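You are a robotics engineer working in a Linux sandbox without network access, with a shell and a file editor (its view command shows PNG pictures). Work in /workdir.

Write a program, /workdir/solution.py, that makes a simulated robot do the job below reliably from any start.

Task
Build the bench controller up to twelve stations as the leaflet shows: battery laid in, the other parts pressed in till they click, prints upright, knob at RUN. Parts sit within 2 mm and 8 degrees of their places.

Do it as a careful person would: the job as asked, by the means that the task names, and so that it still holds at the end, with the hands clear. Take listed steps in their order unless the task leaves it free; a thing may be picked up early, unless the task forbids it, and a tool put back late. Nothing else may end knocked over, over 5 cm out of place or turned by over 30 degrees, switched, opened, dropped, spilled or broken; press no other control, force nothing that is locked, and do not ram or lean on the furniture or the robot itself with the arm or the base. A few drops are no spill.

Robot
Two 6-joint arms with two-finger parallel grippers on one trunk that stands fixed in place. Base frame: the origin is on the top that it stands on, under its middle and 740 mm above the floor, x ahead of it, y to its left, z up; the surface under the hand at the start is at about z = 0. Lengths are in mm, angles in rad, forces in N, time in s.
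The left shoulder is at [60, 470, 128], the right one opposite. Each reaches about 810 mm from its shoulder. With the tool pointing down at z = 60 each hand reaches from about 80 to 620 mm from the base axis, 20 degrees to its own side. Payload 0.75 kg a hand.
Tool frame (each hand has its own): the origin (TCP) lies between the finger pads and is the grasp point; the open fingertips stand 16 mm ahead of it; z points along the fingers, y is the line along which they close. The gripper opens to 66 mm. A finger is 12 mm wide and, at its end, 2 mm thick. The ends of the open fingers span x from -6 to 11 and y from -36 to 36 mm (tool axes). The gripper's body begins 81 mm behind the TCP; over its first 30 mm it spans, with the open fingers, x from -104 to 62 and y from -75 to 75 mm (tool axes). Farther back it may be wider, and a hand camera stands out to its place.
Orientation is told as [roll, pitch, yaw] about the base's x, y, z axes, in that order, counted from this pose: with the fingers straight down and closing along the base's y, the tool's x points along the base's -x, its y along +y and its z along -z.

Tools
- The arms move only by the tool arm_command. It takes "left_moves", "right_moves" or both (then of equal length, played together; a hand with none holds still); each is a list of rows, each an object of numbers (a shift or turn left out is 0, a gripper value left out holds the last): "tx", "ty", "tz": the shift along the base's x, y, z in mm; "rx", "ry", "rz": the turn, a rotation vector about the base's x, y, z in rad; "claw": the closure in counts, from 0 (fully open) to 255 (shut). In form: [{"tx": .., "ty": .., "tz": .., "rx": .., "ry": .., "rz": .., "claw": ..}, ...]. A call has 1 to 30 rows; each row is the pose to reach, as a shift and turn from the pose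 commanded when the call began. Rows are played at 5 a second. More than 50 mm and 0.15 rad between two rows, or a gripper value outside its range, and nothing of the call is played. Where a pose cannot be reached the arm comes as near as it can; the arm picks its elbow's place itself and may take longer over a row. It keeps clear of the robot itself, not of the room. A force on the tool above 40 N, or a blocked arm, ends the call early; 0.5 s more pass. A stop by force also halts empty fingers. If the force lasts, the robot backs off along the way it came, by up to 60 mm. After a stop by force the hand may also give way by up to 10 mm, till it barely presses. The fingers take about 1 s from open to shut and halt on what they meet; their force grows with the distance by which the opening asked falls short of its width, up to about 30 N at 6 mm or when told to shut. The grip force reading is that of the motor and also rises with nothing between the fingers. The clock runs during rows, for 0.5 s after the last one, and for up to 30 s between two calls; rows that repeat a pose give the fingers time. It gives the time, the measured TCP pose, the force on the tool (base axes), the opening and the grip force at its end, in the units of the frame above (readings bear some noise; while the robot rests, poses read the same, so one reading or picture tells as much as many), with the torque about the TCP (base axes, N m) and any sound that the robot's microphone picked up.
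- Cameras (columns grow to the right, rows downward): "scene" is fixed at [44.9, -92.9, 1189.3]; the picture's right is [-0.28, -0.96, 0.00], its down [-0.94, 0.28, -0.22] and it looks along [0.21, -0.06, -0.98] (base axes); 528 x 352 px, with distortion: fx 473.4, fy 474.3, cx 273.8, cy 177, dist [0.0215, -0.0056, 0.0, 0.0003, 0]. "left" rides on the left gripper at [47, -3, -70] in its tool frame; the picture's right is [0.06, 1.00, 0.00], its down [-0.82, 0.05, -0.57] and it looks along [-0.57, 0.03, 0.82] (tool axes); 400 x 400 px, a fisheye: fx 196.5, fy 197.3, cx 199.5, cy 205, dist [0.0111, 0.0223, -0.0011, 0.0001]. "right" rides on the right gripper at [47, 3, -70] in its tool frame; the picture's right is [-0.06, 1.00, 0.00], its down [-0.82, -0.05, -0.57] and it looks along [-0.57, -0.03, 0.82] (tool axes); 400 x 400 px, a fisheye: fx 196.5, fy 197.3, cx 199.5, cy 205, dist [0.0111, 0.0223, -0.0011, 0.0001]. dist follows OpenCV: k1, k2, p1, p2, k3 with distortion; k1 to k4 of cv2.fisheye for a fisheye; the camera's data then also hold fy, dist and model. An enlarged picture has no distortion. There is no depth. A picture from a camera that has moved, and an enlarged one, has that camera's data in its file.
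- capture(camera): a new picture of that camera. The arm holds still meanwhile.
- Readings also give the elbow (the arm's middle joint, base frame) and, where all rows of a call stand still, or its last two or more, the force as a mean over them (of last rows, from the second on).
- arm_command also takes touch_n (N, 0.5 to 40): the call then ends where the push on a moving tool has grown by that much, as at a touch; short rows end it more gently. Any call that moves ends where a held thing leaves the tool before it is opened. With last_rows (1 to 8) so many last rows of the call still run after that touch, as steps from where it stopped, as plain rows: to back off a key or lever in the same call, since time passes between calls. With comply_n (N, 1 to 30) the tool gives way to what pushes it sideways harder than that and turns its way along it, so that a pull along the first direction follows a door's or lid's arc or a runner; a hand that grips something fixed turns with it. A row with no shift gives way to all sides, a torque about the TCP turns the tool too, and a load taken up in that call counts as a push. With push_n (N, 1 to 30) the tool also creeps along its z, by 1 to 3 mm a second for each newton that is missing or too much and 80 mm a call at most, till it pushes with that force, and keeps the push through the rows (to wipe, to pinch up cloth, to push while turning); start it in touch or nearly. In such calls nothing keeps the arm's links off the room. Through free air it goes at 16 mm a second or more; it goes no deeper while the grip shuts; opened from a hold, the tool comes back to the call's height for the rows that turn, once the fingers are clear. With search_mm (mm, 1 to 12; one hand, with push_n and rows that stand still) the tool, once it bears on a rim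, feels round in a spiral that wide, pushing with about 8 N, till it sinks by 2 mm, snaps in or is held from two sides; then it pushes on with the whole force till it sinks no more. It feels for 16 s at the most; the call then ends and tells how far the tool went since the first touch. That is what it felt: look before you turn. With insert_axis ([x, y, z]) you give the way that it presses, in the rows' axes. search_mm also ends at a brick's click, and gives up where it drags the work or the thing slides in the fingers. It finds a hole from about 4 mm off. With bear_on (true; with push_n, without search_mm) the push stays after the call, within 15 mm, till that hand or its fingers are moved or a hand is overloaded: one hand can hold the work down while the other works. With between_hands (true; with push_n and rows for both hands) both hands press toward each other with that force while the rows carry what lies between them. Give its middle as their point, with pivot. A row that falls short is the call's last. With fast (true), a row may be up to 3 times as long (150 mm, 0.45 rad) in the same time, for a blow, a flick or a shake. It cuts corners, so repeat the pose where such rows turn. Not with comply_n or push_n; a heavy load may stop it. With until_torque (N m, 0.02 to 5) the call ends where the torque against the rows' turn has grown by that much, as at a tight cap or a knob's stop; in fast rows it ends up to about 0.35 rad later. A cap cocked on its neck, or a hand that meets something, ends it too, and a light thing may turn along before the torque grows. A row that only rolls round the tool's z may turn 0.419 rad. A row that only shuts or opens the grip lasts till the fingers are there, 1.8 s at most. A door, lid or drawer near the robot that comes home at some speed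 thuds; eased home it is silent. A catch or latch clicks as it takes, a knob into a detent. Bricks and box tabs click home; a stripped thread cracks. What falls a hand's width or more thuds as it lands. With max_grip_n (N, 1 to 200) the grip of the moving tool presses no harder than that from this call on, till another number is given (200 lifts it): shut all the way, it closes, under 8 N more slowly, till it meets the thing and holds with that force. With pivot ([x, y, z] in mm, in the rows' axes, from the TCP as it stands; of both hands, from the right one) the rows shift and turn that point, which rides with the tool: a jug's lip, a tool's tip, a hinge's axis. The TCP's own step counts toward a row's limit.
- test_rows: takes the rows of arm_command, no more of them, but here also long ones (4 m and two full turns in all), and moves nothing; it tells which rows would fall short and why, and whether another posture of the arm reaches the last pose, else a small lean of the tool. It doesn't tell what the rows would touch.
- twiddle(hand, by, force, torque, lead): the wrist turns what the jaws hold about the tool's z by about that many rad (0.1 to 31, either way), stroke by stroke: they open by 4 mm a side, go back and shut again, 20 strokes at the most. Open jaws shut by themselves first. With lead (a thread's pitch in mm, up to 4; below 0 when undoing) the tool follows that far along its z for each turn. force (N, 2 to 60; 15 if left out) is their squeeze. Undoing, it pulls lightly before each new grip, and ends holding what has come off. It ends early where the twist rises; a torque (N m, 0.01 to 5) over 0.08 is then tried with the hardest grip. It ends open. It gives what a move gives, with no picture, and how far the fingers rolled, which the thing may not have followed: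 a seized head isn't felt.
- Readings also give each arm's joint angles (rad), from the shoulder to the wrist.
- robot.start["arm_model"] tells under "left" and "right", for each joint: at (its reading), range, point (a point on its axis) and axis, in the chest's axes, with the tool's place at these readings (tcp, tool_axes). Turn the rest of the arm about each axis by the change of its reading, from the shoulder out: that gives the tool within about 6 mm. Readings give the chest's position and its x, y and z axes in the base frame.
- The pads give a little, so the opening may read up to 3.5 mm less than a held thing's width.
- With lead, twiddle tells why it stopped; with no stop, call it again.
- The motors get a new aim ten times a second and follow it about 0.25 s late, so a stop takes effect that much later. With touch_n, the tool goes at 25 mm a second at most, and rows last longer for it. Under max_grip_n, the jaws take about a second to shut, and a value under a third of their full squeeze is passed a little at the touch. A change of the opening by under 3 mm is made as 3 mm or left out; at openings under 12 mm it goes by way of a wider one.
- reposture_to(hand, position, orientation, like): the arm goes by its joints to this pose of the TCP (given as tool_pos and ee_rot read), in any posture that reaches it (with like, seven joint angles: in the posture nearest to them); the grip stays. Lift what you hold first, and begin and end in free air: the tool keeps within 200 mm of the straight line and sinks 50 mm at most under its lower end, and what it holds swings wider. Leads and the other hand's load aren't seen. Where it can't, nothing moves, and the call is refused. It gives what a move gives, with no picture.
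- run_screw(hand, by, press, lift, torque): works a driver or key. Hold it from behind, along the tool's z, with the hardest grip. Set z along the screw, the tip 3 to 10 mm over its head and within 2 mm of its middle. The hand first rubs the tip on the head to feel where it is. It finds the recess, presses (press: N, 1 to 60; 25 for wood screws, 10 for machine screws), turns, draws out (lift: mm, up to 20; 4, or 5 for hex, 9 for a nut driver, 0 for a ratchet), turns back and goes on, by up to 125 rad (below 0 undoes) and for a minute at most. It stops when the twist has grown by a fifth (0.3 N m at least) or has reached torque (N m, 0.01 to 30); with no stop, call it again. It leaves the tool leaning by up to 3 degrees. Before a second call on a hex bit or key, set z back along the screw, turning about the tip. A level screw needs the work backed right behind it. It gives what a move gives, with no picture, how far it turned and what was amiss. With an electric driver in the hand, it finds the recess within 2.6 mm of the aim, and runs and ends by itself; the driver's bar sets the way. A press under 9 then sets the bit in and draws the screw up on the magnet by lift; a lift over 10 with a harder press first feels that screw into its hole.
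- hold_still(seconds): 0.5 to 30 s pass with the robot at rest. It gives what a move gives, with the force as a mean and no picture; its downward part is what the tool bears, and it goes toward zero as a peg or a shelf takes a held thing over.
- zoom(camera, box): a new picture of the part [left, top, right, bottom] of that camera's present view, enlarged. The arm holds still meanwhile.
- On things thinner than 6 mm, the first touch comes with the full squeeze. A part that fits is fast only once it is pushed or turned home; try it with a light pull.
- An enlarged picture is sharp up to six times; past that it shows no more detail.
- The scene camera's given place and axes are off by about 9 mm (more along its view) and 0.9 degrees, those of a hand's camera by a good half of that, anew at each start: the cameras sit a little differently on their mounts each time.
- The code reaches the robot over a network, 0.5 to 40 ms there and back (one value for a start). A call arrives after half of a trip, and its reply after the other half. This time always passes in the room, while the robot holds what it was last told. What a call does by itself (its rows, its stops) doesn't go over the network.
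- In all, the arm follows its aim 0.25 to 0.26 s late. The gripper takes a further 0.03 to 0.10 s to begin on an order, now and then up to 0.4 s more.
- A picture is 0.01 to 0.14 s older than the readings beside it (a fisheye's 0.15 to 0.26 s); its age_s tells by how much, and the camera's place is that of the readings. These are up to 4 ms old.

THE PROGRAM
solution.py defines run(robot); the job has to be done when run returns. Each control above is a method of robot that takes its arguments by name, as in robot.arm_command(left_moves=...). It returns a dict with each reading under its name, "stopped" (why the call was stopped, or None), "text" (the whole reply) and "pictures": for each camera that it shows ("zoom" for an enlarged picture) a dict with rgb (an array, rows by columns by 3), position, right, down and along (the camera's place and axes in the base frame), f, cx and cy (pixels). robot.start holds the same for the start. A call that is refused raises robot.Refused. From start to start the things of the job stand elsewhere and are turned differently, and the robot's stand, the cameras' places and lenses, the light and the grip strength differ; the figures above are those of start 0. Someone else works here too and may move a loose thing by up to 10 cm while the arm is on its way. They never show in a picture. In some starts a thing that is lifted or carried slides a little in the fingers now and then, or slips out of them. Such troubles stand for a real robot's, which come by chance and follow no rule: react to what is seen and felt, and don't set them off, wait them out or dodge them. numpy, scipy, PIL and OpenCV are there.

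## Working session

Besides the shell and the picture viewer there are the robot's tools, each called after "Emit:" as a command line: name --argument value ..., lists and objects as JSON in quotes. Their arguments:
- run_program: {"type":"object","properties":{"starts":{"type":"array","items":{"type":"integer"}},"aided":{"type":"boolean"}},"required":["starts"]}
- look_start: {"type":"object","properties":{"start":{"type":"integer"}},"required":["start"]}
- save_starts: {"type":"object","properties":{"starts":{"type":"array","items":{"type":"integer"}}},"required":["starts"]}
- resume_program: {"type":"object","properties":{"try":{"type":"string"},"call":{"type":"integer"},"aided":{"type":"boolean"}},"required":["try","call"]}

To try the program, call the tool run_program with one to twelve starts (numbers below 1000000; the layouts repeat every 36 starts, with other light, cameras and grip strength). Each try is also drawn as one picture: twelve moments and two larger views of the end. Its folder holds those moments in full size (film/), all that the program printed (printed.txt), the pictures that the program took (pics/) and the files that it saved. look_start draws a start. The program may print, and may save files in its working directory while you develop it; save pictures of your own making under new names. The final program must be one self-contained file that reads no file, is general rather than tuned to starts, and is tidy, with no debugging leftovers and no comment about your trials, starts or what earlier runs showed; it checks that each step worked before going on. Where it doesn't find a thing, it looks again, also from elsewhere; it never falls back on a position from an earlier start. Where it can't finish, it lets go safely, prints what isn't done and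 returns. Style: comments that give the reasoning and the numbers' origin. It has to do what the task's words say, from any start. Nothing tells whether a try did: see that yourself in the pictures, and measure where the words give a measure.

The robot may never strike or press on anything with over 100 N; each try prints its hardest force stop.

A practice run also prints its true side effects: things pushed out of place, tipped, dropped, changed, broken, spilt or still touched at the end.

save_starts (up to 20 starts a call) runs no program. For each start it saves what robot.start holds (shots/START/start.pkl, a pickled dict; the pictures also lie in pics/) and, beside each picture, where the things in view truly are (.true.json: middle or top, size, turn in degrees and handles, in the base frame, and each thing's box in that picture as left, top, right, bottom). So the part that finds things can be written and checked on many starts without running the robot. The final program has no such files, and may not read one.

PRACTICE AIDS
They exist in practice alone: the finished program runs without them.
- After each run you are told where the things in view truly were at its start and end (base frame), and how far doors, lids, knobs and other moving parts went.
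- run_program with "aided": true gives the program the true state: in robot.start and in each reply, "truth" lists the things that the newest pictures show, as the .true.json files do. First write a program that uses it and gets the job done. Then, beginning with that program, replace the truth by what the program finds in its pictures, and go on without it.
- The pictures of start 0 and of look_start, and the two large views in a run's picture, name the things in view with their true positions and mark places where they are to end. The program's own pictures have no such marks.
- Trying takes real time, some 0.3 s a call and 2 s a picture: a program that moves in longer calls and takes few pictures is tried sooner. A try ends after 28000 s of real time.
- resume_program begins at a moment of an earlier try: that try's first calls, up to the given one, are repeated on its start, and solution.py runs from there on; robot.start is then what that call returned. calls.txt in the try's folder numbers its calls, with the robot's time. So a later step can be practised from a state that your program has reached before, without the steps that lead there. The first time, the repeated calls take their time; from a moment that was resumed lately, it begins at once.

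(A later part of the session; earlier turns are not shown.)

```bash
cd /workdir && cat src/80_build.py dev/harness.py dev/e10.py
```

```text
# ---------------------------------------------------------------------------------------------
# Handling the parts.
# ---------------------------------------------------------------------------------------------

class Builder:
    SURE_LEAD = 45  # mm of edge; a wrong way of lying wins by less than half of that

    def __init__(self, bench):
        self.bench, self.scout = bench, Scout(bench)

    def undone(self):
        return [socket for socket in JOB if not any(part.socket is socket for part in self.bench.parts)]

    def build(self):
        """Fills the sockets in the leaflet's order, and gives up on one after 16 carries or setbacks."""
        self.scout.survey(200, self.bench.arms[1].gripper()[:3, 3])
        attempts = dict.fromkeys(JOB, 0)
        while self.undone() and max(attempts.values()) < 16:
            socket = self.undone()[0]
            attempts[socket] += 1
            try:
                self.free_hands()
                carry = self.choose(socket)
                trace('CARRY', socket.name, carry.arm.side, 'w', carry.grasp.width, carry.part.middle, '->', carry.target[:3, 3], 'tilts', [round(math.acos(-.99999 * (T @ carry.grasp.T)[2, 2]) / DEG) for T in (carry.part.T, carry.target)], 'cost %.1f lead %.0f' % (carry.cost, carry.part.lead))
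                self.take(carry)
                if carry.fits:
                    self.fit(carry.arm, socket, carry.target)
                else:
                    self.put_down(carry.arm, carry.target)
            except Setback as setback:
                print(f'At the {socket.name}: {setback}.')
                trace('SETBACK', socket.name, setback)
                if isinstance(setback, Lost):
                    self.scout.survey(170, setback.point, 140)

    def choose(self, socket):
        """The next carry toward filling the socket."""
        def loose():
            return [part for part in self.bench.parts if part.kind is socket.kind and not part.socket]

        for distance in (150, 240):
            if not loose():
                self.scout.survey(distance, self.bench.housing[:3, 3])
        if not loose():
            raise Setback(f'no {socket.kind.name} was found')
        # Parts between the arms go first, as that is where parts are passed from one to the other.
        between = np.mean([arm.shoulder for arm in self.bench.arms], 0)
        parts = sorted(loose(), key=lambda part: np.linalg.norm(part.middle - between))
        for part in parts:
            carry = Planner(self.bench, part).plan(socket)
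            if carry:
                return carry
        self.scout.examine(parts[0])
        planner = Planner(self.bench, parts[0])
        carry = planner.plan(socket) or planner.fetch()
        if not carry:
            raise Setback(f'the {socket.kind.name} cannot be reached')
        return carry

    def take(self, carry):
        """Picks the part up, after a last look at it from just above."""
        arm, part, grasp, planned = carry.arm, carry.part, carry.grasp, carry.part.T
        _, opening = Planner(self.bench, part).rate(arm, grasp, planned)
        self.bench.travel(arm, arm.lifted(arm.reach(planned @ grasp.T), 50), opening)
        if self.hidden(arm, part) and len(part.views) > 1 and part.lead > self.SURE_LEAD:
            pass
        elif not self.scout.check(arm, part) or (part.lead < self.SURE_LEAD and len(part.views) < 4):
            self.scout.examine(part)
            raise Setback(f'the {part.kind.name} needed a second look')
        if not part.same(part.T, planned):
            raise Setback(f'the {part.kind.name} lies otherwise than it seemed')
        if part.kind.is_round:
            part.T = part.T @ pose(R=turn(EZ * rotvec(inv(part.T) @ planned)[2]))
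        arm.glide(arm.reach(part.T @ grasp.T), (38, 28, 20))
        if not self.hidden(arm, part):
            picture = arm.look(part.middle, part.kind.shape.radius + 12)
            fit = fit_lying(picture, part.kind, part.T, self.bench.blockers(arm, picture, part.middle, part.kind.shape.radius, part))
            note('pre', arm, picture, fit); trace('pre %.2f' % fit.support, gap(part.T, fit.T) / [1, 1, 1, DEG, DEG, DEG])
            if fit.support < 0.3:
                raise Setback(f'the {part.kind.name} has moved')
            part.T = fit.T
        arm.glide(arm.reach(part.T @ grasp.T), (15, 10, 5, 0))
        arm.settle(part.T @ grasp.T, (1.5, 1.2, 0.03), 3)
        # Shutting centres the part between the fingers, and leaves the rest of the miss as it is.
        miss = unstep(inv(part.T @ grasp.T) @ arm.gripper()) * [1, 0, 1, 0, 1, 0]
        arm.set_fingers(0)
        trace('shut', arm.opening, arm.reply[arm.side + '_gripper_force'], miss[:3])
        if not grasp.width - 4 < arm.opening < grasp.span + 2:
            part.put(part.T)
            arm.awkward.append(arm.q)
            arm.set_fingers(opening)
            raise Setback(f'the fingers did not shut squarely on the {part.kind.name}')
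        arm.part, arm.grasp = part, Grasp(grasp.T @ step(miss), grasp.width, grasp.span)
        arm.rise()

    def hidden(self, arm, part):
        """Whether most of a part lies behind something as the arm's camera sees it."""
        return self.bench.room(part).hides(raised(part.T, 2)[:3, 3] + part.hull @ part.T[:3, :3].T, arm.camera()[:3, 3]).mean() > 0.4

    def measure_grasp(self, arm):
        """Sees how the part sits in the fingers, where it may have slid and turned."""
        shape, grasp = arm.part.kind.shape, arm.grasp
        picture = arm.look(apply(arm.load_pose(), shape.middle), shape.radius + 12)
        hold = stiffness([3, 0.4, 2, 0.02, 0.1, 0.02], inv(grasp.T))

        def refit(x, z, pitch):
            T = arm.gripper() @ step((x, 0, z, 0, pitch, 0)) @ inv(grasp.T)
            return fit_edges(picture, shape, T, hold, 2.5 * picture.scale_at(T[:3, 3]), arm.fingers())

        fit = refit(0, 0, 0)
        if fit.support < 0.45:
            slides = itertools.product((0, -4, 4), (0, -3, 4), (0, -0.25, 0.25, -0.5, 0.5))
            fit = max((refit(*slide) for slide in slides), key=evidence)
        note('held', arm, picture, fit, name=arm.part.kind.name, grasp=grasp.T); trace('held %.2f' % fit.support, arm.opening, unstep(inv(arm.gripper()) @ fit.T @ grasp.T) / [1, 1, 1, DEG, DEG, DEG])
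        if fit.support > 0.3:
            grasp.T = inv(fit.T) @ arm.gripper()
        return fit.support > 0.3

    def put_down(self, arm, target=None):
        """Stands the held part on the bench: at the target, or else wherever it can be."""
        part, planner = arm.part, Planner(self.bench, arm.part)
        self.measure_grasp(arm)
        if target is None or planner.rate(arm, arm.grasp, target, slack=1)[1] is None:
            target = planner.stopover(arm, arm.grasp)
            trace('stopover', target is not None and target[:3, 3])
        if target is None:
            raise Setback(f'there is no place to put the {part.kind.name} down')
        _, opening = planner.rate(arm, arm.grasp, target, slack=1)
        self.bench.travel(arm, arm.lifted(arm.reach(target @ arm.grasp.T), 40))
        self.measure_grasp(arm)
        if planner.rate(arm, arm.grasp, target, slack=1)[1] is None:
            raise Setback(f'the {part.kind.name} has turned in the fingers')
        arm.glide(arm.reach(target @ arm.grasp.T), (28, 18, 11, 6, 3, 0))
        trace('put', gap(target, arm.load_pose()) / [1, 1, 1, DEG, DEG, DEG], arm.push())
        if (arm.load_pose() - target)[2, 3] > 6:
            arm.awkward.append(arm.q)
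            raise Setback('something lies where the part was to go')
        part.put(target)
        self.let_go(arm, opening)
        if not self.scout.check(arm, part):
            self.scout.examine(part)

    @staticmethod
    def let_go(arm, opening):
        arm.part = None
        arm.set_fingers(opening)
        arm.rise()

    def sight_socket(self, arm, socket):
        """The housing's pose as this camera sees it now, which takes out what the calibration left."""
        bench, point = self.bench, apply(self.bench.housing, socket.place[:3, 3])
        picture = arm.look(point, 90)
        blockers = arm.fingers() + [(solid, arm.load_pose() if part is arm.part else part.T)
                                    for part in bench.parts if part.socket or part is arm.part
                                    for solid in part.kind.shape.solids]
        hold = stiffness([0.4, 0.4, 0.2, 0.002, 0.002, 0.002], inv(socket.place))
        fit = fit_edges(picture, HOUSING, bench.housing, hold, 2 * picture.scale_at(point), blockers,
                        [part.socket.name for part in bench.parts if part.socket])
        note('socket', arm, picture, fit); trace('socket %.2f' % fit.support, fit.count, unstep(inv(bench.housing @ socket.place) @ fit.T @ socket.place) / [1, 1, 1, DEG, DEG, DEG])
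        return fit.T if fit.support > 0.45 and fit.count > 60 else bench.housing

    def fit(self, arm, socket, seat):
        """Sets the held part into its socket and presses it home."""
        part, planner, place = arm.part, Planner(self.bench, arm.part), inv(self.bench.housing) @ seat
        self.measure_grasp(arm)
        self.bench.travel(arm, arm.lifted(arm.reach(seat @ arm.grasp.T), 50))
        for _ in range(3):
            arm.straight(raised(seat @ arm.grasp.T, socket.depth + 14), stride=10)
            seen = self.measure_grasp(arm)
            seat = self.sight_socket(arm, socket) @ place
            _, opening = planner.rate(arm, arm.grasp, seat, fitting=True, slack=1)
            if not seen or opening is None:
                raise Setback(f'the {part.kind.name} sits badly in the fingers')
            # The sockets' lead-in takes up 2 mm, so 0.8 mm and as much again at the part's ends will do.
            above = raised(seat @ arm.grasp.T, socket.depth + 4.5)
            arm.straight(above, stride=5)
            arm.settle(above, (0.8, 3, min(0.03, 1.1 / part.kind.shape.radius)))
            trace('near', unstep(inv(seat) @ arm.load_pose()) / [1, 1, 1, DEG, DEG, DEG])
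            arm.sounds = ''
            arm.straight(seat @ arm.grasp.T, stride=3, trust=0)
            if self.press(arm, socket, seat):
                break
        else:
            arm.awkward.append(arm.q)
            raise Setback(f'the {part.kind.name} did not go home')
        part.put(seat)
        part.socket = socket
        self.let_go(arm, opening)
        picture = arm.look(part.middle, part.kind.shape.radius + 20)
        fit = fit_edges(picture, part.kind.shape, seat, stiffness([.4, .4, 3, .02, .02, .02]), 8, self.bench.blockers(arm, picture, part.middle, 30, part))
        note('done', arm, picture, fit, name=socket.name); trace('DONE', socket.name, arm.sounds, '%.2f' % fit.support, unstep(inv(seat) @ fit.T) / [1, 1, 1, DEG, DEG, DEG])

    @staticmethod
    def press(arm, socket, seat):
        """Pushes harder step by step till the part clicks, and then eases off; True if it is home."""
        def height():
            return (arm.load_pose() - seat)[2, 3]

        def home():
            return arm.sounds.count('snap') > arm.sounds.count('pop') if socket.snaps else height() < 1.5

        rest = arm.aim
        for force in range(6, 49, 6):
            trace('press', force - 6, unstep(inv(seat) @ arm.load_pose()) / [1, 1, 1, DEG, DEG, DEG], arm.reply[arm.side + '_contact_force'])
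            on_rim = force > 12 and height() > socket.depth - 2
            if home() or on_rim or arm.push() > (31 if socket.snaps else 12) or not arm.lean(rest, force):
                break
        arm.lean(rest, 0)
        return home()

    def free_hands(self):
        """After a setback: lifts the hands clear, and puts down or gives up what they held."""
        for arm in self.bench.arms:
            if arm.part and arm.opening < arm.grasp.width - 4:
                part, arm.part = arm.part, None
                self.bench.parts.remove(part)
                raise Lost(f'the {part.kind.name} has slipped from the fingers', arm.gripper()[:3, 3])
            if self.bench.leeway(arm, arm.q, self.bench.room(arm.part), finger_points(arm.opening)) < 15:
                arm.rise()
            if arm.part:
                self.put_down(arm)


# ---- development harness (not part of the final program) ----
import pickle, time, traceback
np.set_printoptions(precision=1, suppress=True, linewidth=200)
LOG = []
STATE = dict(n=0, truth={}, clock=0)
def note(what, arm=None, picture=None, fit=None, **more):
    e = dict(what=what, n=STATE['n'], clock=STATE['clock'], **more)
    if arm is not None: e.update(side=arm.side, q=arm.q.copy(), G=arm.gripper(), opening=arm.opening)
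    if picture is not None:
        e.update(jpg=cv2.imencode('.jpg', picture.rgb.astype(np.uint8)[..., ::-1], [1, 97])[1], f=picture.f, c=picture.centre, camera=picture.camera, bench=picture.bench)
    if fit is not None:
        e.update(T=fit.T, support=fit.support, count=fit.count)
        if fit.edges is not None: e.update(px=picture.pixels(apply(fit.T, fit.edges.points)).astype('f4'), half=fit.edges.half.astype('f4'), found=fit.found.astype('f4'))
    LOG.append(e)
def trace(*a):
    with open('trace.txt', 'a') as f: print('%4d %6.1f' % (STATE['n'], STATE['clock']), *a, file=f)
def extra(r): return [l for l in r['text'].split('\n') if not l.startswith(('clock', 'left_', 'right_', 'chest', 'left joints', 'right joints', 'stops so far'))]
class Spy:
    def __init__(s, robot): s._r = robot; s.start = robot.start; s.Refused = robot.Refused; s._t(robot.start)
    def _t(s, r):
        if r.get('truth'): LOG.append(dict(what='truth', n=STATE['n'], truth=r['truth'])); STATE['last_truth'] = r['truth']
    def __getattr__(s, name):
        def call(**kw):
            STATE['n'] += 1
            r = getattr(s._r, name)(**kw); s._t(r)
            if 'clock' in r:
                STATE['clock'] = r['clock']
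                LOG.append(dict(what='call', n=STATE['n'], name=name, kw=kw, r={k: v for k, v in r.items() if k not in ('pictures', 'truth')}))
                if extra(r): trace('   >', *extra(r))
            return r
        return call
def run(robot):
    t = time.process_time()
    try: main(Spy(robot))
    except Exception: print(traceback.format_exc()[-900:]); trace(traceback.format_exc())
    finally:
        pickle.dump(LOG, open('log.pkl', 'wb')); trace('cpu', time.process_time() - t)
def main(robot):
    b = Bench(robot); b.get_ready(); B = Builder(b)
    note('cal', H=b.housing, leaflet=b.leaflet, x=b.calibration.x, arms=[(a.offsets, a.stand, a.mount) for a in b.arms], scene=robot.start['pictures']['scene']['position'])
    trace('calibrated', b.housing[:3, 3], b.leaflet[:2, 3], [round(float(e['support']), 2) for e in LOG if 'support' in e])
    choose = B.choose
    def spy(socket):
        note('parts', parts=[(p.kind.name, p.T, p.lead) for p in b.parts], sockets=[p.socket and p.socket.name for p in b.parts])
        if B.scout.missing(): trace('missing', [k.name for k in B.scout.missing()])
        if STATE['clock'] > 2600: raise SystemError('too long')
        return choose(socket)
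    B.choose = spy
    B.build()
    print('undone', [s.name for s in B.undone()], STATE['clock'])
    for a in b.arms: b.park(a)
```

```bash
cd /workdir; cat dev/lib.py dev/ds.py dev/ed.py dev/v.py dev/w.py dev/st.py dev/t6.py dev/t7.py; ls runs shots
```

```text
import glob,pickle,sys,time
sys.path.insert(0,'/workdir/tools')
from mont import mont
exec(open('/workdir/dev/base.py').read()); exec(open('/workdir/dev/kin.py').read())
for _f in sorted(glob.glob('/workdir/src/*.py')): exec(compile(open(_f).read(),_f,'exec'))
def campose(m):
    R=np.array([m['right'],m['down'],m['along']]).T; U,_,V=np.linalg.svd(R); return pose(m['position'],U@V)
def draw(pic,fits,s=1.0,gamma=0.7,text=None):
    im=cv2.resize((255*(np.clip(pic.rgb[...,::-1],0,255)/255.)**gamma).astype(np.uint8),None,fx=s,fy=s,interpolation=cv2.INTER_CUBIC)
    for f in fits if isinstance(fits,(list,tuple)) else [fits]:
        if f is None or f.edges is None: continue
        e=f.edges; px=pic.pixels(apply(f.T,e.points))
        for p,h,g in zip(px,e.half,f.found):
            a=((p-h*.6+.5)*s-.5)*16;b=((p+h*.6+.5)*s-.5)*16
            cv2.line(im,tuple(int(v) for v in a),tuple(int(v) for v in b),(0,255,255) if g>.4 else (255,0,255),1,cv2.LINE_AA,4)
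    if text: cv2.putText(im,text,(3,14),0,0.45,(0,0,0),3);cv2.putText(im,text,(3,14),0,0.45,(255,255,255),1)
    return im
def load(run): return pickle.load(open(glob.glob(f'/workdir/runs/{run}/log.pkl')[0],'rb'))
def pic_of(e): return Picture(dict(rgb=cv2.imdecode(e['jpg'],1)[...,::-1],f=e['f'],cx=e['c'][0],cy=e['c'][1]),e['camera'],e['bench'])
def show(e,s=0.75,text=None,edges=True):
    im=draw(pic_of(e),[],s,text=text or f"{e['n']} {e['what']} {e.get('side','')[:1]} {e.get('support',0):.2f} {e.get('count',0)}")
    for p,h,g in zip(e.get('px',[]) if edges else [],e.get('half',[]),e.get('found',[])):
        a=((p-h*.6+.5)*s-.5)*16;b=((p+h*.6+.5)*s-.5)*16
        if np.abs(a).max()<1e5: cv2.line(im,tuple(int(v) for v in a),tuple(int(v) for v in b),(0,255,255) if g>.4 else (255,0,255),1,cv2.LINE_AA,4)
    return im
def note(*a,**k): pass
def trace(*a): print(*a)
class Mock:
    def __init__(s,k=0): s.start=pickle.load(open(f'/workdir/shots/{k}/start.pkl','rb'))
def recal(L):
    b=Bench(Mock());A={a.side:a for a in b.arms}
    for e in L:
        if e['what']=='scene': b.calibration=Calibration(b.arms,e['T'])
        if e['what'] in('housing','fingers') and e['support']>(.7 if e['what']=='housing' else .8):
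            a=A[e['side']];a.q=e['q'];p=pic_of(e)
            f=find_fingers(p,e['opening']) if e['what']=='fingers' else fit_edges(p,HOUSING,e['T'],stiffness([20]*3+[.1]*3),3,[(s,e['G']) for s in finger_solids(66,75)])
            b.calibration.add(a,p,f,e['what']=='fingers')
    for e in L:
        if 'jpg' in e and 'side' in e and e['what']!='fingers':
            a=A[e['side']];c=a.gripper(e['q'])@a.mount
            if 'T' in e: e['T']=c@inv(e['camera'])@e['T']
            e['camera']=c;e['G']=a.gripper(e['q'])
    return b
def grid_view(p,F,size,px=300,g=2,G=10,text=None):
    sc=px/size;im,m=top_view(p,F,(size,size),sc);im=(255*((im*m[...,None])[::-1,:,::-1]/255)**.55).astype(np.uint8).copy();n=int(size/2/g)
    for i in range(-n,n+1):
        for j in range(-n,n+1): cv2.circle(im,(int(px/2+i*g*sc),int(px/2-j*g*sc)),1 if i*g%G==0==j*g%G else 0,(0,0,255),-1)
    if text: cv2.putText(im,text,(3,14),0,0.45,(0,255,255),1)
    return im
exec(open('/workdir/dev/lib.py').read())
np.set_printoptions(precision=2,suppress=True,linewidth=200)
NAMES={'backup battery':BATTERY,'two-station module':MODULE,'green terminal block':GREEN_BLOCK,'white terminal block':WHITE_BLOCK,'blue fuse carrier':FUSE,'orange sensor link':LINK,'red blanking cap':CAP}
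KIND={k.name:k for k in Scout.KINDS}
def world(L):
    c=[e for e in L if e['what']=='cal'][0];m=Mock();m.start['pictures']['scene']['position']=c['scene'];b=Bench(m);b.calibration=Calibration(b.arms,c['H']);b.calibration.housing=c['H'];b.leaflet=c['leaflet']
    for a,(o,s,mo) in zip(b.arms,c['arms']): a.offsets,a.stand,a.mount=o,s,mo
    return b
def truths(L):
    out=[]
    for e in L:
        if e['what']=='truth':
            for t in e['truth']:
                k=NAMES.get(t['name'])
                if k is None: k=KNOB if 'knob' in t['name'] else COVER if 'cover' in t['name'] else None
                if k and not any(k is o[0] and np.linalg.norm(o[1]-t['centre'])<6 for o in out): out.append((k,np.array(t['centre']),t['yaw']))
    return out
def arm_at(b,e):
    a=b.arms[e['side']=='right'];a.q=e['q'];a.opening=e['opening'];return a
RUNS=['014_start%d'%k for k in (1,3,6,10,11,13,15)]

def labelled(L):
    """true parts in the run's own frame: (kind, middle, T or None)"""
    T=truths(L);P=[(KIND[n],apply(X,KIND[n].shape.middle),X,lead) for n,X,lead in [e for e in L if e['what']=='parts'][0]['parts']]
    pr=np.array([(t[1][:2],p[1][:2]) for p in P for t in T if t[0] is p[0] and t[0] is not BATTERY and np.linalg.norm(t[1]-p[1])<16])
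    M=cv2.estimateAffinePartial2D(pr[:,0].astype('f4'),pr[:,1].astype('f4'))[0]
    out=[(k,np.r_[M@np.r_[c[:2],1],c[2]],yaw) for k,c,yaw in T]
    for k,m,X,lead in P:
        if k in(KNOB,COVER,CAP) and lead>25 and not any(o[0] is k and np.linalg.norm(o[1]-m)<12 for o in out): out.append((k,m,rotvec(X)[2]/DEG))
    return out
def sub(p, *pairs):
    p = '/workdir/' + p; s = open(p).read()
    for a, b in zip(pairs[::2], pairs[1::2]):
        assert s.count(a) == 1, (p, s.count(a), a[:60])
        s = s.replace(a, b)
    open(p, 'w').write(s)
def cut(p, start, end, new):
    """replace from `start` up to (not including) `end` (None = end of file)"""
    p = '/workdir/' + p; s = open(p).read(); assert s.count(start) == 1, (p, s.count(start), start)
    i = s.index(start); j = s.index(end, i + 1) if end else len(s)
    open(p, 'w').write(s[:i] + new + s[j:])
exec(open('/workdir/dev/lib.py').read())
# usage: v.py run whats n0 n1 cols scale
a=sys.argv; L=load(a[1]); W=a[2].split(','); n0,n1=int(a[3]),int(a[4]); cols=int(a[5]); px=int(a[6])
ims=[]
for e in L:
    if 'jpg' in e and (W==['all'] or e['what'] in W) and n0<=e['n']<=n1:
        h=max(pic_of(e).size); ims.append(show(e,px/h,edges=len(a)<8))
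print(len(ims)); cv2.imwrite('/workdir/tmp/m.png',mont(ims,cols))
exec(open('/workdir/dev/lib.py').read())
# usage: w.py cols px run:n,n,n run:n ...
a=sys.argv;ims=[]
for s in a[3:]:
    r,ns=s.split(':');L=load(r)
    for n in ns.split(','):
        for e in L:
            if 'jpg' in e and e['n']==abs(int(n)): ims.append(show(e,int(a[2])/max(pic_of(e).size),edges=int(n)>0));break
cv2.imwrite('/workdir/tmp/m.png',mont(ims,int(a[1])))
import glob,re,sys,numpy as np,collections
np.set_printoptions(precision=1,suppress=True,linewidth=200)
V=lambda l:np.array(re.search(r'\[(.*?)\]',l)[1].split(),float)
S=collections.defaultdict(list)
for f in sorted(g for p in sys.argv[1:] for g in glob.glob('runs/%s/trace.txt'%p)):
    for l in open(f):
        w=l.split()
        if len(w)<3: continue
        if w[2]=='CARRY': k=w[3];key=k+' w'+re.search(r' w (\S+)',l)[1];first=True
        if w[2]=='held':
            S['held1' if first else 'held2',key if first else ''].append(np.r_[V(l),10*float(w[3])]);first=False
        if w[2]=='socket': S['socket',k].append(np.r_[V(l)[:3],10*float(w[3])])
        if w[2]=='near': S['near',''].append(V(l))
        if w[2]=='put': S['put',''].append(V(l))
        if w[2]=='press': last=np.r_[V(l)[:3],float(w[3]),float(w[-1][:-1])]
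        if w[2]=='DONE': S['last',k].append(last);S['done',k].append(np.r_[V(l)[:3],10*float(re.search(r' (\S+) \[',l)[1])])
for k in sorted(S): a=np.array(S[k]);print(*k,len(a),np.median(a,0),'sd',a.std(0))
exec(open('/workdir/dev/ds.py').read())
import collections
S=collections.defaultdict(list);ims=[]
def sil(p,bl):
    m=np.zeros(p.rgb.shape[:2],np.uint8)
    for s,T in bl: cv2.fillConvexPoly(m,cv2.convexHull(np.clip(p.pixels(apply(T,s.corners)),-9999,9999).astype(np.int32)),1)
    return m
def det(rgb,k):
    g=np.sqrt(rgb.mean(2)+5) if k is not CAP else 20*(rgb[...,0]+5)/(rgb.sum(2)+15)
    d=cv2.GaussianBlur(g,(0,0),1.5)-cv2.GaussianBlur(g,(0,0),3.5)
    return d/np.sqrt(cv2.GaussianBlur(d*d,(0,0),8)+.05**2)
for s in (0,16,10,15):
    L=load('015_start%d'%s);ref=None
    for e in L:
        if e['what'] in('pre','check'): ref=None
        if e['what']!='held' or (s==0 and e['n']>1096): continue
        k=KIND[e['name']];p=pic_of(e)
        if ref is None:
            ref=p;T=e['T'];key=(k.name[:6],round(e['opening']));sc=p.scale_at(e['G'][:3,3])
            m=sil(p,[(x,T) for x in k.shape.solids]);K=np.ones((11,11),np.uint8)
            m=(cv2.dilate(m,K) if k is CAP else cv2.erode(m,K))>cv2.dilate(sil(p,[(x,e['G']) for x in finger_solids(e['opening'],75)]),K)
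            A=det(p.rgb,k)*m;continue
        u=np.dstack(np.meshgrid(*map(np.arange,ref.size)));B=det(sample(p.rgb,(u-ref.centre)/ref.f*p.f+p.centre),k)
        Bp=np.pad(B,24);c=cv2.matchTemplate(Bp,A.astype('f4'),cv2.TM_CCORR)/np.sqrt((A*A).sum()*(B*B*m).sum())
        _,best,_,at=cv2.minMaxLoc(c);d=(np.array(at)-24)/sc
        S[key].append(np.r_[d,best])
        if np.abs(d).max()>.25 or best<.5: print(s,e['n'],key,d,round(best,2));ims+=[draw(ref,[],150/max(ref.size),text='%d ref'%s),draw(p,[],150/max(p.size),text='%d'%e['n'])]
for k in sorted(S): a=np.array(S[k]);print(*k,len(a),np.median(a,0),np.sort(a[:,-1])[:5])
cv2.imwrite('tmp/m.png',mont(ims[:32],8))
exec(open('/workdir/dev/ds.py').read())
def mv(s,path,**k):
    s.q=path[-1]
    if k.get('opening'): s.opening=k['opening']
Arm.move=mv
def why(b,arm,goal,op):
    room=b.room(arm.part);hand=np.vstack([BODY_POINTS,finger_points(op)]+([apply(inv(arm.grasp.T),arm.part.hull)] if arm.part else []))
    s=arm.q;ends=[(arm.gripper(q)[:3,3],b.leeway(arm,q,room,hand)) for q in (s,goal)]
    print('   ',arm.side,'load' if arm.part else '',s,goal,[(e.round(),round(f)) for e,f in ends])
    st=[s,arm.lifted(s,120),arm.lifted(goal,120),goal]
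    for i,(a,c) in enumerate(zip(st,st[1:])):
        for q in arm.between(a,c,25):
            m=min(22,*[f-2+.12*np.linalg.norm(arm.gripper(q)[:3,3]-e) for e,f in ends])
            if b.leeway(arm,q,room,hand)<=m:
                d=room.distances(apply(arm.gripper(q),hand));bi,j=np.unravel_index(d.argmin(),d.shape)
                print('      leg',i,arm.gripper(q)[:3,3].round(),'lee %.0f margin %.0f box %d d %.0f'%(b.leeway(arm,q,room,hand),m,bi,d.min()),hand[j].round());return
for r in sys.argv[1:]:
    L=load(r);b=world(L)
    for a in b.arms: a.q=PARKED.copy()
    for n,T,lead in [e for e in L if e['what']=='parts'][0]['parts']:
        p=Part(KIND[n],T)
        if not any(np.linalg.norm(p.middle-o.middle)<max(25,o.kind.shape.radius*(p.kind is WHITE_BLOCK)) for o in b.parts): b.parts.append(p)
    B=Builder(b);B.scout.examine=B.scout.survey=lambda *a:None;t=time.time();n=bad=0
    for s in JOB:
        for k in range(5):
            try: m=B.choose(s)
            except Setback as e: print('  ',e);break
            a,p,g=m.arm,m.part,m.grasp;n+=1
            for T,op in ((p.T,Planner(b,p).rate(a,g,p.T)[1]),(m.target,g.width)):
                goal=a.lifted(a.reach(T@g.T),50)
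                try: b.travel(a,goal,op)
                except Setback: a.awkward=[];bad+=1;why(b,a,goal,op);a.q=goal
                a.part,a.grasp,a.opening=p,g,g.width
            a.part=None;p.put(m.target)
            if m.fits: p.socket=s;break
    print(r,'carries',n,'no way',bad,'%.0fs'%(time.time()-t))
runs:
002_start1
003_start0
004_start2
005_start0
006_start36
007_start36
008_start12
008_start3
008_start5
008_start8
009_start8
010_start36
011_start36
012_start72
013_start108
013_start144
013_start72
014_start1
014_start10
014_start11
014_start13
014_start15
014_start16
014_start3
014_start6
015_start0
015_start10
015_start15
015_start16

shots:
0
1
10
11
12
13
14
15
16
17
2
3
4
5
6
7
8
9
```

View /workdir/start0/pics/000_scene.png

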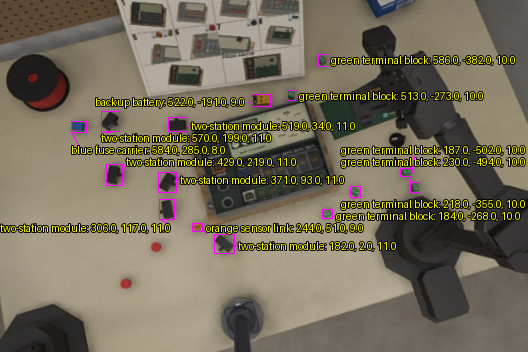

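```bash
cd /workdir && grep -n -E "SETBACK|>" runs/015_start10/trace.txt | grep -v "heard: snap" | cut -c1-260 | head -50; echo; grep -n -B8 -A12 "squarely" runs/015_start10/trace.txt | cut -c1-220; echo; grep -n -B8 -A6 "squarely" runs/015_start16/trace.txt | cut -c1-220
```

```text
2: 247  221.8 CARRY bay 1 left w 44 [111.8 107.9  11.5] -> [130. 166.  11.] tilts [0, 0] cost 10.7 lead 74
8: 267  261.6 CARRY bay 1 left w 6 [131.1 149.   11.3] -> [145. 150.   0.] tilts [39, 51] cost 6.6 lead 48
14: 287  286.7 CARRY bay 1 left w 6 [146.6 150.6  16.1] -> [323.4 -19.1  46.1] tilts [0, 0] cost 1.4 lead 129
27: 323  323.5 CARRY bay 2 left w 6 [322.8 142.8  11. ] -> [145. 150.   0.] tilts [51, 39] cost 7.4 lead 92
31: 335  343.2 SETBACK bay 2 no clear way for the left arm
34: 336  343.2 SETBACK bay 2 no clear way for the left arm
37: 337  343.2 SETBACK bay 2 no clear way for the left arm
40: 338  343.2 SETBACK bay 2 no clear way for the left arm
43: 339  343.2 SETBACK bay 2 no clear way for the left arm
46: 340  343.2 SETBACK bay 2 no clear way for the left arm
51: 350  356.6 CARRY bay 2 left w 6 [265.  225.1  16.4] -> [323.8 -49.1  46.1] tilts [13, 13] cost 1.9 lead 46
68: 381  387.0 SETBACK bay 2 the module sits badly in the fingers
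73: 391  401.2 CARRY bay 2 right w 44 [179.8 -20.2  10.9] -> [ 400. -600.    0.] tilts [39, 51] cost 6.9 lead 21
74: 397  417.4 SETBACK bay 2 the module lies otherwise than it seemed
75: 397  417.4 CARRY bay 2 right w 6 [182.3 -24.3  16.2] -> [323.8 -49.1  46.1] tilts [0, 0] cost 1.4 lead 118
87: 423  446.9 CARRY bay 3 left w 44 [374.6 286.3  10.9] -> [175.  45.   0.] tilts [52, 39] cost 7.6 lead 57
93: 445  483.6 CARRY bay 3 right w 6 [174.2  43.8  16.7] -> [324.1 -79.1  46.1] tilts [0, 0] cost 1.4 lead 72
106: 479  532.8 CARRY bay 4 left w 44 [455.7 219.8  10.8] -> [175.  45.   0.] tilts [52, 39] cost 8.2 lead 86
112: 502  567.2 CARRY bay 4 right w 6 [176.6  45.2  16.6] -> [ 324.4 -109.1   46.1] tilts [0, 0] cost 1.4 lead 72
125: 538  618.2 CARRY bay 5 left w 44 [382.4 498.3  10.9] -> [175.  45.   0.] tilts [51, 39] cost 7.6 lead 121
131: 560  668.4 CARRY bay 5 right w 6 [174.2  44.7  16.6] -> [ 324.7 -139.1   46.1] tilts [1, 0] cost 1.4 lead 73
144: 593  723.2 CARRY bay 6 left w 6 [515.    9.6  11. ] -> [ 99. -45.  11.] tilts [33, 33] cost 12.8 lead 125
147: 606  756.6 SETBACK bay 6 the fingers did not shut squarely on the module
148: 610  775.0 SETBACK bay 6 the module cannot be reached
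149: 611  808.1    > left hand out of reach, approached as far as the arm can: row 15 (row 15: the arm is stretched; short by 2.0 mm and 0.07 rad)
150: 611  808.1 SETBACK bay 6 the left arm fell short: out of reach
151: 614  827.0 SETBACK bay 6 the module cannot be reached
152: 617  858.1 SETBACK bay 6 the module cannot be reached
153: 620  889.3 SETBACK bay 6 the module cannot be reached
154: 623  920.8 SETBACK bay 6 the module cannot be reached
155: 626  952.5 SETBACK bay 6 the module cannot be reached
156: 629  984.2 SETBACK bay 6 the module cannot be reached
157: 632 1015.9 SETBACK bay 6 the module cannot be reached
158: 635 1046.6 SETBACK bay 6 the module cannot be reached
159: 638 1077.8 SETBACK bay 6 the module cannot be reached
160: 641 1109.2 SETBACK bay 6 the module cannot be reached
161: 644 1141.0 SETBACK bay 6 the module cannot be reached
162: 647 1172.8 SETBACK bay 6 the module cannot be reached
163: 650 1203.9 SETBACK bay 6 the module cannot be reached

139- 583  697.7 press 6 [ 0.6  0.   1.3 -0.   0.2  0.1] [-0.7, -0.8, 10.7]
140- 584  698.4 press 12 [0.5 0.2 1.2 0.1 0.3 0.1] [0.5, 1.6, 20.3]
141- 585  699.2    > heard: snap
142- 585  699.2 press 18 [ 0.   0.   0.4 -0.   0.4 -0. ] [1.5, 2.4, 24.2]
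143- 590  703.5 DONE bay 5 snap 0.73 [ 1.1 -0.9  1.9 -0.5 -1.4  0.4]
144- 593  723.2 CARRY bay 6 left w 6 [515.    9.6  11. ] -> [ 99. -45.  11.] tilts [33, 33] cost 12.8 lead 125
145- 600  750.0 pre 0.69 [ 0.3  0.2 -0.2  0.1  0.  -0.5]
146- 605  754.6 shut 0.0 25.7 [-1.3  0.  -2.6]
147: 606  756.6 SETBACK bay 6 the fingers did not shut squarely on the module
148- 610  775.0 SETBACK bay 6 the module cannot be reached
149- 611  808.1    > left hand out of reach, approached as far as the arm can: row 15 (row 15: the arm is stretched; short by 2.0 mm and 0.07 rad)
150- 611  808.1 SETBACK bay 6 the left arm fell short: out of reach
151- 614  827.0 SETBACK bay 6 the module cannot be reached
152- 617  858.1 SETBACK bay 6 the module cannot be reached
153- 620  889.3 SETBACK bay 6 the module cannot be reached
154- 623  920.8 SETBACK bay 6 the module cannot be reached
155- 626  952.5 SETBACK bay 6 the module cannot be reached
156- 629  984.2 SETBACK bay 6 the module cannot be reached
157- 632 1015.9 SETBACK bay 6 the module cannot be reached
158- 635 1046.6 SETBACK bay 6 the module cannot be reached
159- 638 1077.8 SETBACK bay 6 the module cannot be reached

83- 457  541.4 press 6 [ 0.5 -0.4  1.1 -0.2  0.2  0. ] [0.9, 0.6, 10.1]
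84- 458  542.1 press 12 [ 0.4 -0.4  1.1 -0.2  0.3 -0.1] [0.9, 0.8, 16.9]
85- 459  542.9    > heard: snap
86- 459  542.9 press 18 [-0.  -0.9  0.1 -0.4  0.3 -0.1] [3.1, 3.1, 21.7]
87- 464  547.2 DONE bay 4 snap 0.65 [-1.2  0.1  0.8 -0.5  2.3  0.1]
88- 464  547.2 CARRY bay 5 left w 22 [495.   62.3  10.8] -> [167.   31.1  11. ] tilts [13, 13] cost 12.3 lead 66
89- 471  571.5 pre 0.67 [ 0.1 -0.  -0.2  0.1  0.1  0.1]
90- 473  574.0 shut 30.5 27.9 [0.2 0.  0.2]
91: 474  574.9 SETBACK bay 5 the fingers did not shut squarely on the module
92- 475  576.7 CARRY bay 5 left w 22 [494.9  62.2  11. ] -> [167.   31.1  11. ] tilts [13, 13] cost 12.8 lead 0
93- 481  595.5 pre 0.75 [-0.   0.1  0.2 -0.1  0.  -0.1]
94- 483  598.1 shut 20.8 28.3 [ 0.6 -0.  -0.3]
95- 486  600.9 held 0.79 20.8 [-0.1  0.1 -0.4  0.5  0.4 -0. ]
96- 489  605.3 held 0.74 20.8 [-0.   0.   0.1  1.   0.   0.4]
97- 490  607.2 put [ 0.   1.2  2.6 -0.  -0.  -0.2] 2.7
```

```bash
cd /workdir && grep -n -B12 -A8 "something lies" runs/015_start15/trace.txt | cut -c1-260; grep -h ">" runs/015_*/trace.txt | cut -c13- | sed 's/[0-9.]\+/N/g' | sort | uniq -c | sort -rn | cut -c1-300
```

```text
40- 474  477.4 put [ 1.7  0.6  1.3 -0.1 -0.3  0.1] 2.5
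41- 478  481.0 missing ['white block']
42- 478  481.0 CARRY bay 2 left w 6 [426.9 253.7  10.8] -> [  70. -210.    0.] tilts [51, 39] cost 7.0 lead 59
43- 485  493.8 pre 0.78 [ 0.4  0.1  0.1  0.   0.  -0.2]
44- 489  497.9 shut 5.8 32.1 [ 1.2  0.  -0.4]
45- 492  500.7 held 0.81 5.8 [-2.3  0.2  0.8 -1.8  7.9 -1.1]
46- 494  508.3    > left hand out of reach, approached as far as the arm can: row 12 (row 12: the arm is stretched; short by 26.0 mm and 0.122 rad)
47- 494  508.3 SETBACK bay 2 the left arm fell short: out of reach
48- 496  509.3 held 0.85 5.8 [ 1.8  0.5 -0.1  1.4 -9.7  0.6]
49- 496  509.3 stopover [100. 120.   0.]
50- 499  513.6 held 0.84 5.8 [ 0.   0.   0.1  0.2 -0.4  0.1]
51- 500  515.5 put [-0.2  0.1  6.4 -0.9 -0.1  0.5] 2.2
52: 500  515.5 SETBACK bay 2 something lies where the part was to go
53- 502  516.6 held 0.80 5.8 [ 0.   0.1 -0.1  0.2  0.   0.1]
54- 502  516.6 stopover [100. 120.   0.]
55- 505  519.4 held 0.81 5.8 [ 0.1  0.1 -1.   0.8  1.2  0.3]
56- 506  521.3 put [-0.2 -0.1  0.9 -0.3 -0.1 -0.1] 5.7
57- 510  525.0 missing ['white block']
58- 510  525.0 CARRY bay 2 right w 6 [ 99.8 120.5  16.1] -> [314.6 -52.   46. ] tilts [0, 0] cost 4.6 lead 66
59- 518  538.4 pre 0.81 [-0.1  0.  -0.4 -0.  -0.  -0. ]
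60- 520  541.1 shut 5.8 32.2 [ 0.4  0.  -0.4]
     44    > heard: snap
      9 CARRY bay N left w N [N N  N] -> [  N -N    N] tilts [N, N] cost N lead N
      7 CARRY bay N right w N [N   N  N] -> [ N -N   N ] tilts [N, N] cost N lead N
      7 CARRY bay N left w N [N N  N] -> [N  N   N] tilts [N, N] cost N lead N
      6 CARRY terminal N right w N [ N -N    N] -> [ N -N    N ] tilts [N, N] cost N lead N
      5 CARRY terminal N right w N [ N -N    N] -> [ N -N   N ] tilts [N, N] cost N lead N
      4 CARRY bay N left w N [N N  N] -> [N N   N] tilts [N, N] cost N lead N
      4 CARRY bay N left w N [N  N  N] -> [N   N   N] tilts [N, N] cost N lead N
      3 CARRY bay N left w N [N N  N] -> [N   N   N] tilts [N, N] cost N lead N
      3 CARRY battery right w N [N  N   N] -> [N -N  N ] tilts [N, N] cost N lead N
      2 CARRY terminal N right w N [  N -N    N ] -> [ N -N    N ] tilts [N, N] cost N lead N
      2 CARRY cap N left w N [N N   N] -> [N -N  N] tilts [N, N] cost N lead N
      2 CARRY bay N right w N [N  N  N] -> [ N -N   N] tilts [N, N] cost N lead N
      2 CARRY bay N left w N [N N  N ] -> [N N   N] tilts [N, N] cost N lead N
      2 CARRY bay N left w N [N N   N] -> [N   N   N] tilts [N, N] cost N lead N
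      2    > right hand out of reach, approached as far as the arm can: row N (row N: the arm would meet the robot's body; short by N mm and N rad)
      2    > right hand out of reach, approached as far as the arm can: row N (row N: the arm is stretched; short by N mm and N rad)
      2    > left hand out of reach, approached as far as the arm can: row N (row N: the arm is stretched; short by N mm and N rad)
      1 CARRY terminal N right w N [N -N   N] -> [ N -N    N ] tilts [N, N] cost N lead N
      1 CARRY terminal N right w N [N   N   N] -> [ N -N   N ] tilts [N, N] cost N lead N
      1 CARRY terminal N right w N [N   N    N ] -> [ N -N    N ] tilts [N, N] cost N lead N
      1 CARRY terminal N right w N [ N -N    N] -> [N   N   N] tilts [N, N] cost N lead N
      1 CARRY terminal N right w N [ N -N     N] -> [ N  -N   N ] tilts [N, N] cost N lead N
      1 CARRY terminal N right w N [ N -N     N ] -> [ N -N    N ] tilts [N, N] cost N lead N
      1 CARRY terminal N right w N [ N  -N    N] -> [ N -N    N ] tilts [N, N] cost N lead N
      1 CARRY sensor link right w N [N  N   N ] -> [N -N  N] tilts [N, N] cost N lead N
      1 CARRY sensor link left w N [N N    N] -> [N -N  N] tilts [N, N] cost N lead N
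      1 CARRY knob right w N [ N -N   N] -> [ N -N   N ] tilts [N, N] cost N lead N
      1 CARRY knob right w N [ N -N    N] -> [ N -N   N ] tilts [N, N] cost N lead N
      1 CARRY fuse right w N [N  N  N] -> [N  -N  N ] tilts [N, N] cost N lead N
      1 CARRY fuse right w N [N  -N  N] -> [N -N  N ] tilts [N, N] cost N lead N
      1 CARRY fuse right w N [N  -N   N] -> [N -N  N ] tilts [N, N] cost N lead N
      1 CARRY fuse right w N [ N -N   N] -> [N -N  N ] tilts [N, N] cost N lead N
      1 CARRY fuse left w N [N N   N] -> [N N   N] tilts [N, N] cost N lead N
      1 CARRY fuse left w N [N N   N] -> [ N -N    N] tilts [N, N] cost N lead N
      1 CARRY fuse left w N [N  N   N] -> [N  N   N ] tilts [N, N] cost N lead N
      1 CARRY cover right w N [ N -N    N] -> [ N -N   N ] tilts [N, N] cost N lead N
      1 CARRY cover right w N [ N -N    N ] -> [ N -N   N ] tilts [N, N] cost N lead N
      1 CARRY common terminal right w N [ N -N    N] -> [N -N   N ] tilts [N, N] cost N lead N
      1 CARRY common terminal right w N [ N -N    N] -> [N  -N  N ] tilts [N, N] cost N lead N
      1 CARRY cap N right w N [N -N   N] -> [N -N  N] tilts [N, N] cost N lead N
      1 CARRY cap N left w N [N N   N] -> [N  -N  N ] tilts [N, N] cost N lead N
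      1 CARRY bay N right w N [N -N  N] -> [N -N  N] tilts [N, N] cost N lead N
      1 CARRY bay N right w N [N -N  N] -> [N  N   N ] tilts [N, N] cost N lead N
      1 CARRY bay N right w N [N -N  N] -> [ N -N    N] tilts [N, N] cost N lead N
      1 CARRY bay N right w N [N  N  N] -> [N -N  N] tilts [N, N] cost N lead N
      1 CARRY bay N right w N [N  N  N] -> [ N -N   N ] tilts [N, N] cost N lead N
      1 CARRY bay N right w N [N  -N  N] -> [ N -N   N ] tilts [N, N] cost N lead N
      1 CARRY bay N right w N [N   N  N ] -> [ N -N    N] tilts [N, N] cost N lead N
      1 CARRY bay N right w N [N   N   N] -> [ N -N   N ] tilts [N, N] cost N lead N
      1 CARRY bay N right w N [N   -N  N] -> [ N -N   N ] tilts [N, N] cost N lead N
      1 CARRY bay N right w N [N    N  N] -> [ N  -N   N ] tilts [N, N] cost N lead N
      1 CARRY bay N right w N [ N N  N] -> [N -N   N ] tilts [N, N] cost N lead N
      1 CARRY bay N right w N [  N -N    N] -> [N -N   N ] tilts [N, N] cost N lead N
      1 CARRY bay N left w N [N N  N] -> [N N  N] tilts [N, N] cost N lead N
      1 CARRY bay N left w N [N N  N] -> [N N   N ] tilts [N, N] cost N lead N
      1 CARRY bay N left w N [N N  N] -> [N -N  N] tilts [N, N] cost N lead N
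      1 CARRY bay N left w N [N N  N] -> [N -N   N ] tilts [N, N] cost N lead N
      1 CARRY bay N left w N [N N  N] -> [N  N  N ] tilts [N, N] cost N lead N
      1 CARRY bay N left w N [N N   N] -> [N N   N] tilts [N, N] cost N lead N
      1 CARRY bay N left w N [N  N  N] -> [N N   N ] tilts [N, N] cost N lead N
      1 CARRY bay N left w N [N  N  N] -> [N -N  N] tilts [N, N] cost N lead N
      1 CARRY bay N left w N [N  N  N] -> [N  N  N ] tilts [N, N] cost N lead N
      1 CARRY bay N left w N [N  N  N] -> [N  N   N ] tilts [N, N] cost N lead N
      1 CARRY bay N left w N [N  N  N] -> [  N -N    N] tilts [N, N] cost N lead N
      1 CARRY bay N left w N [N  N  N ] -> [N   N  N ] tilts [N, N] cost N lead N
      1 CARRY bay N left w N [N  N  N ] -> [N   N   N] tilts [N, N] cost N lead N
      1 CARRY bay N left w N [N   N  N] -> [N   N  N ] tilts [N, N] cost N lead N
      1 CARRY bay N left w N [N    N  N ] -> [ N -N  N] tilts [N, N] cost N lead N
      1 CARRY bay N left w N [ N N  N ] -> [N   N  N ] tilts [N, N] cost N lead N
      1 CARRY bay N left w N [ N N   N] -> [N  N   N] tilts [N, N] cost N lead N
      1 CARRY bay N left w N [ N -N   N] -> [N   N   N] tilts [N, N] cost N lead N
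      1 CARRY battery right w N [N  -N   N] -> [N -N  N ] tilts [N, N] cost N lead N
      1 CARRY battery right w N [N   N   N] -> [N -N  N ] tilts [N, N] cost N lead N
      1 CARRY battery right w N [ N -N    N] -> [N -N  N] tilts [N, N] cost N lead N
      1    > heard: snap stopped in row N (left hand): the force on the tool passed its limit at N N (the readings are from after the stop); the commanded pose is now the measured one
```

```bash
cd /workdir && export OMP_NUM_THREADS=1 && python dev/v.py 015_start10 all 590 615 3 400 && cp tmp/m.png tmp/m1.png && python dev/v.py 015_start16 all 465 490 3 400
```

```text
6
6
```

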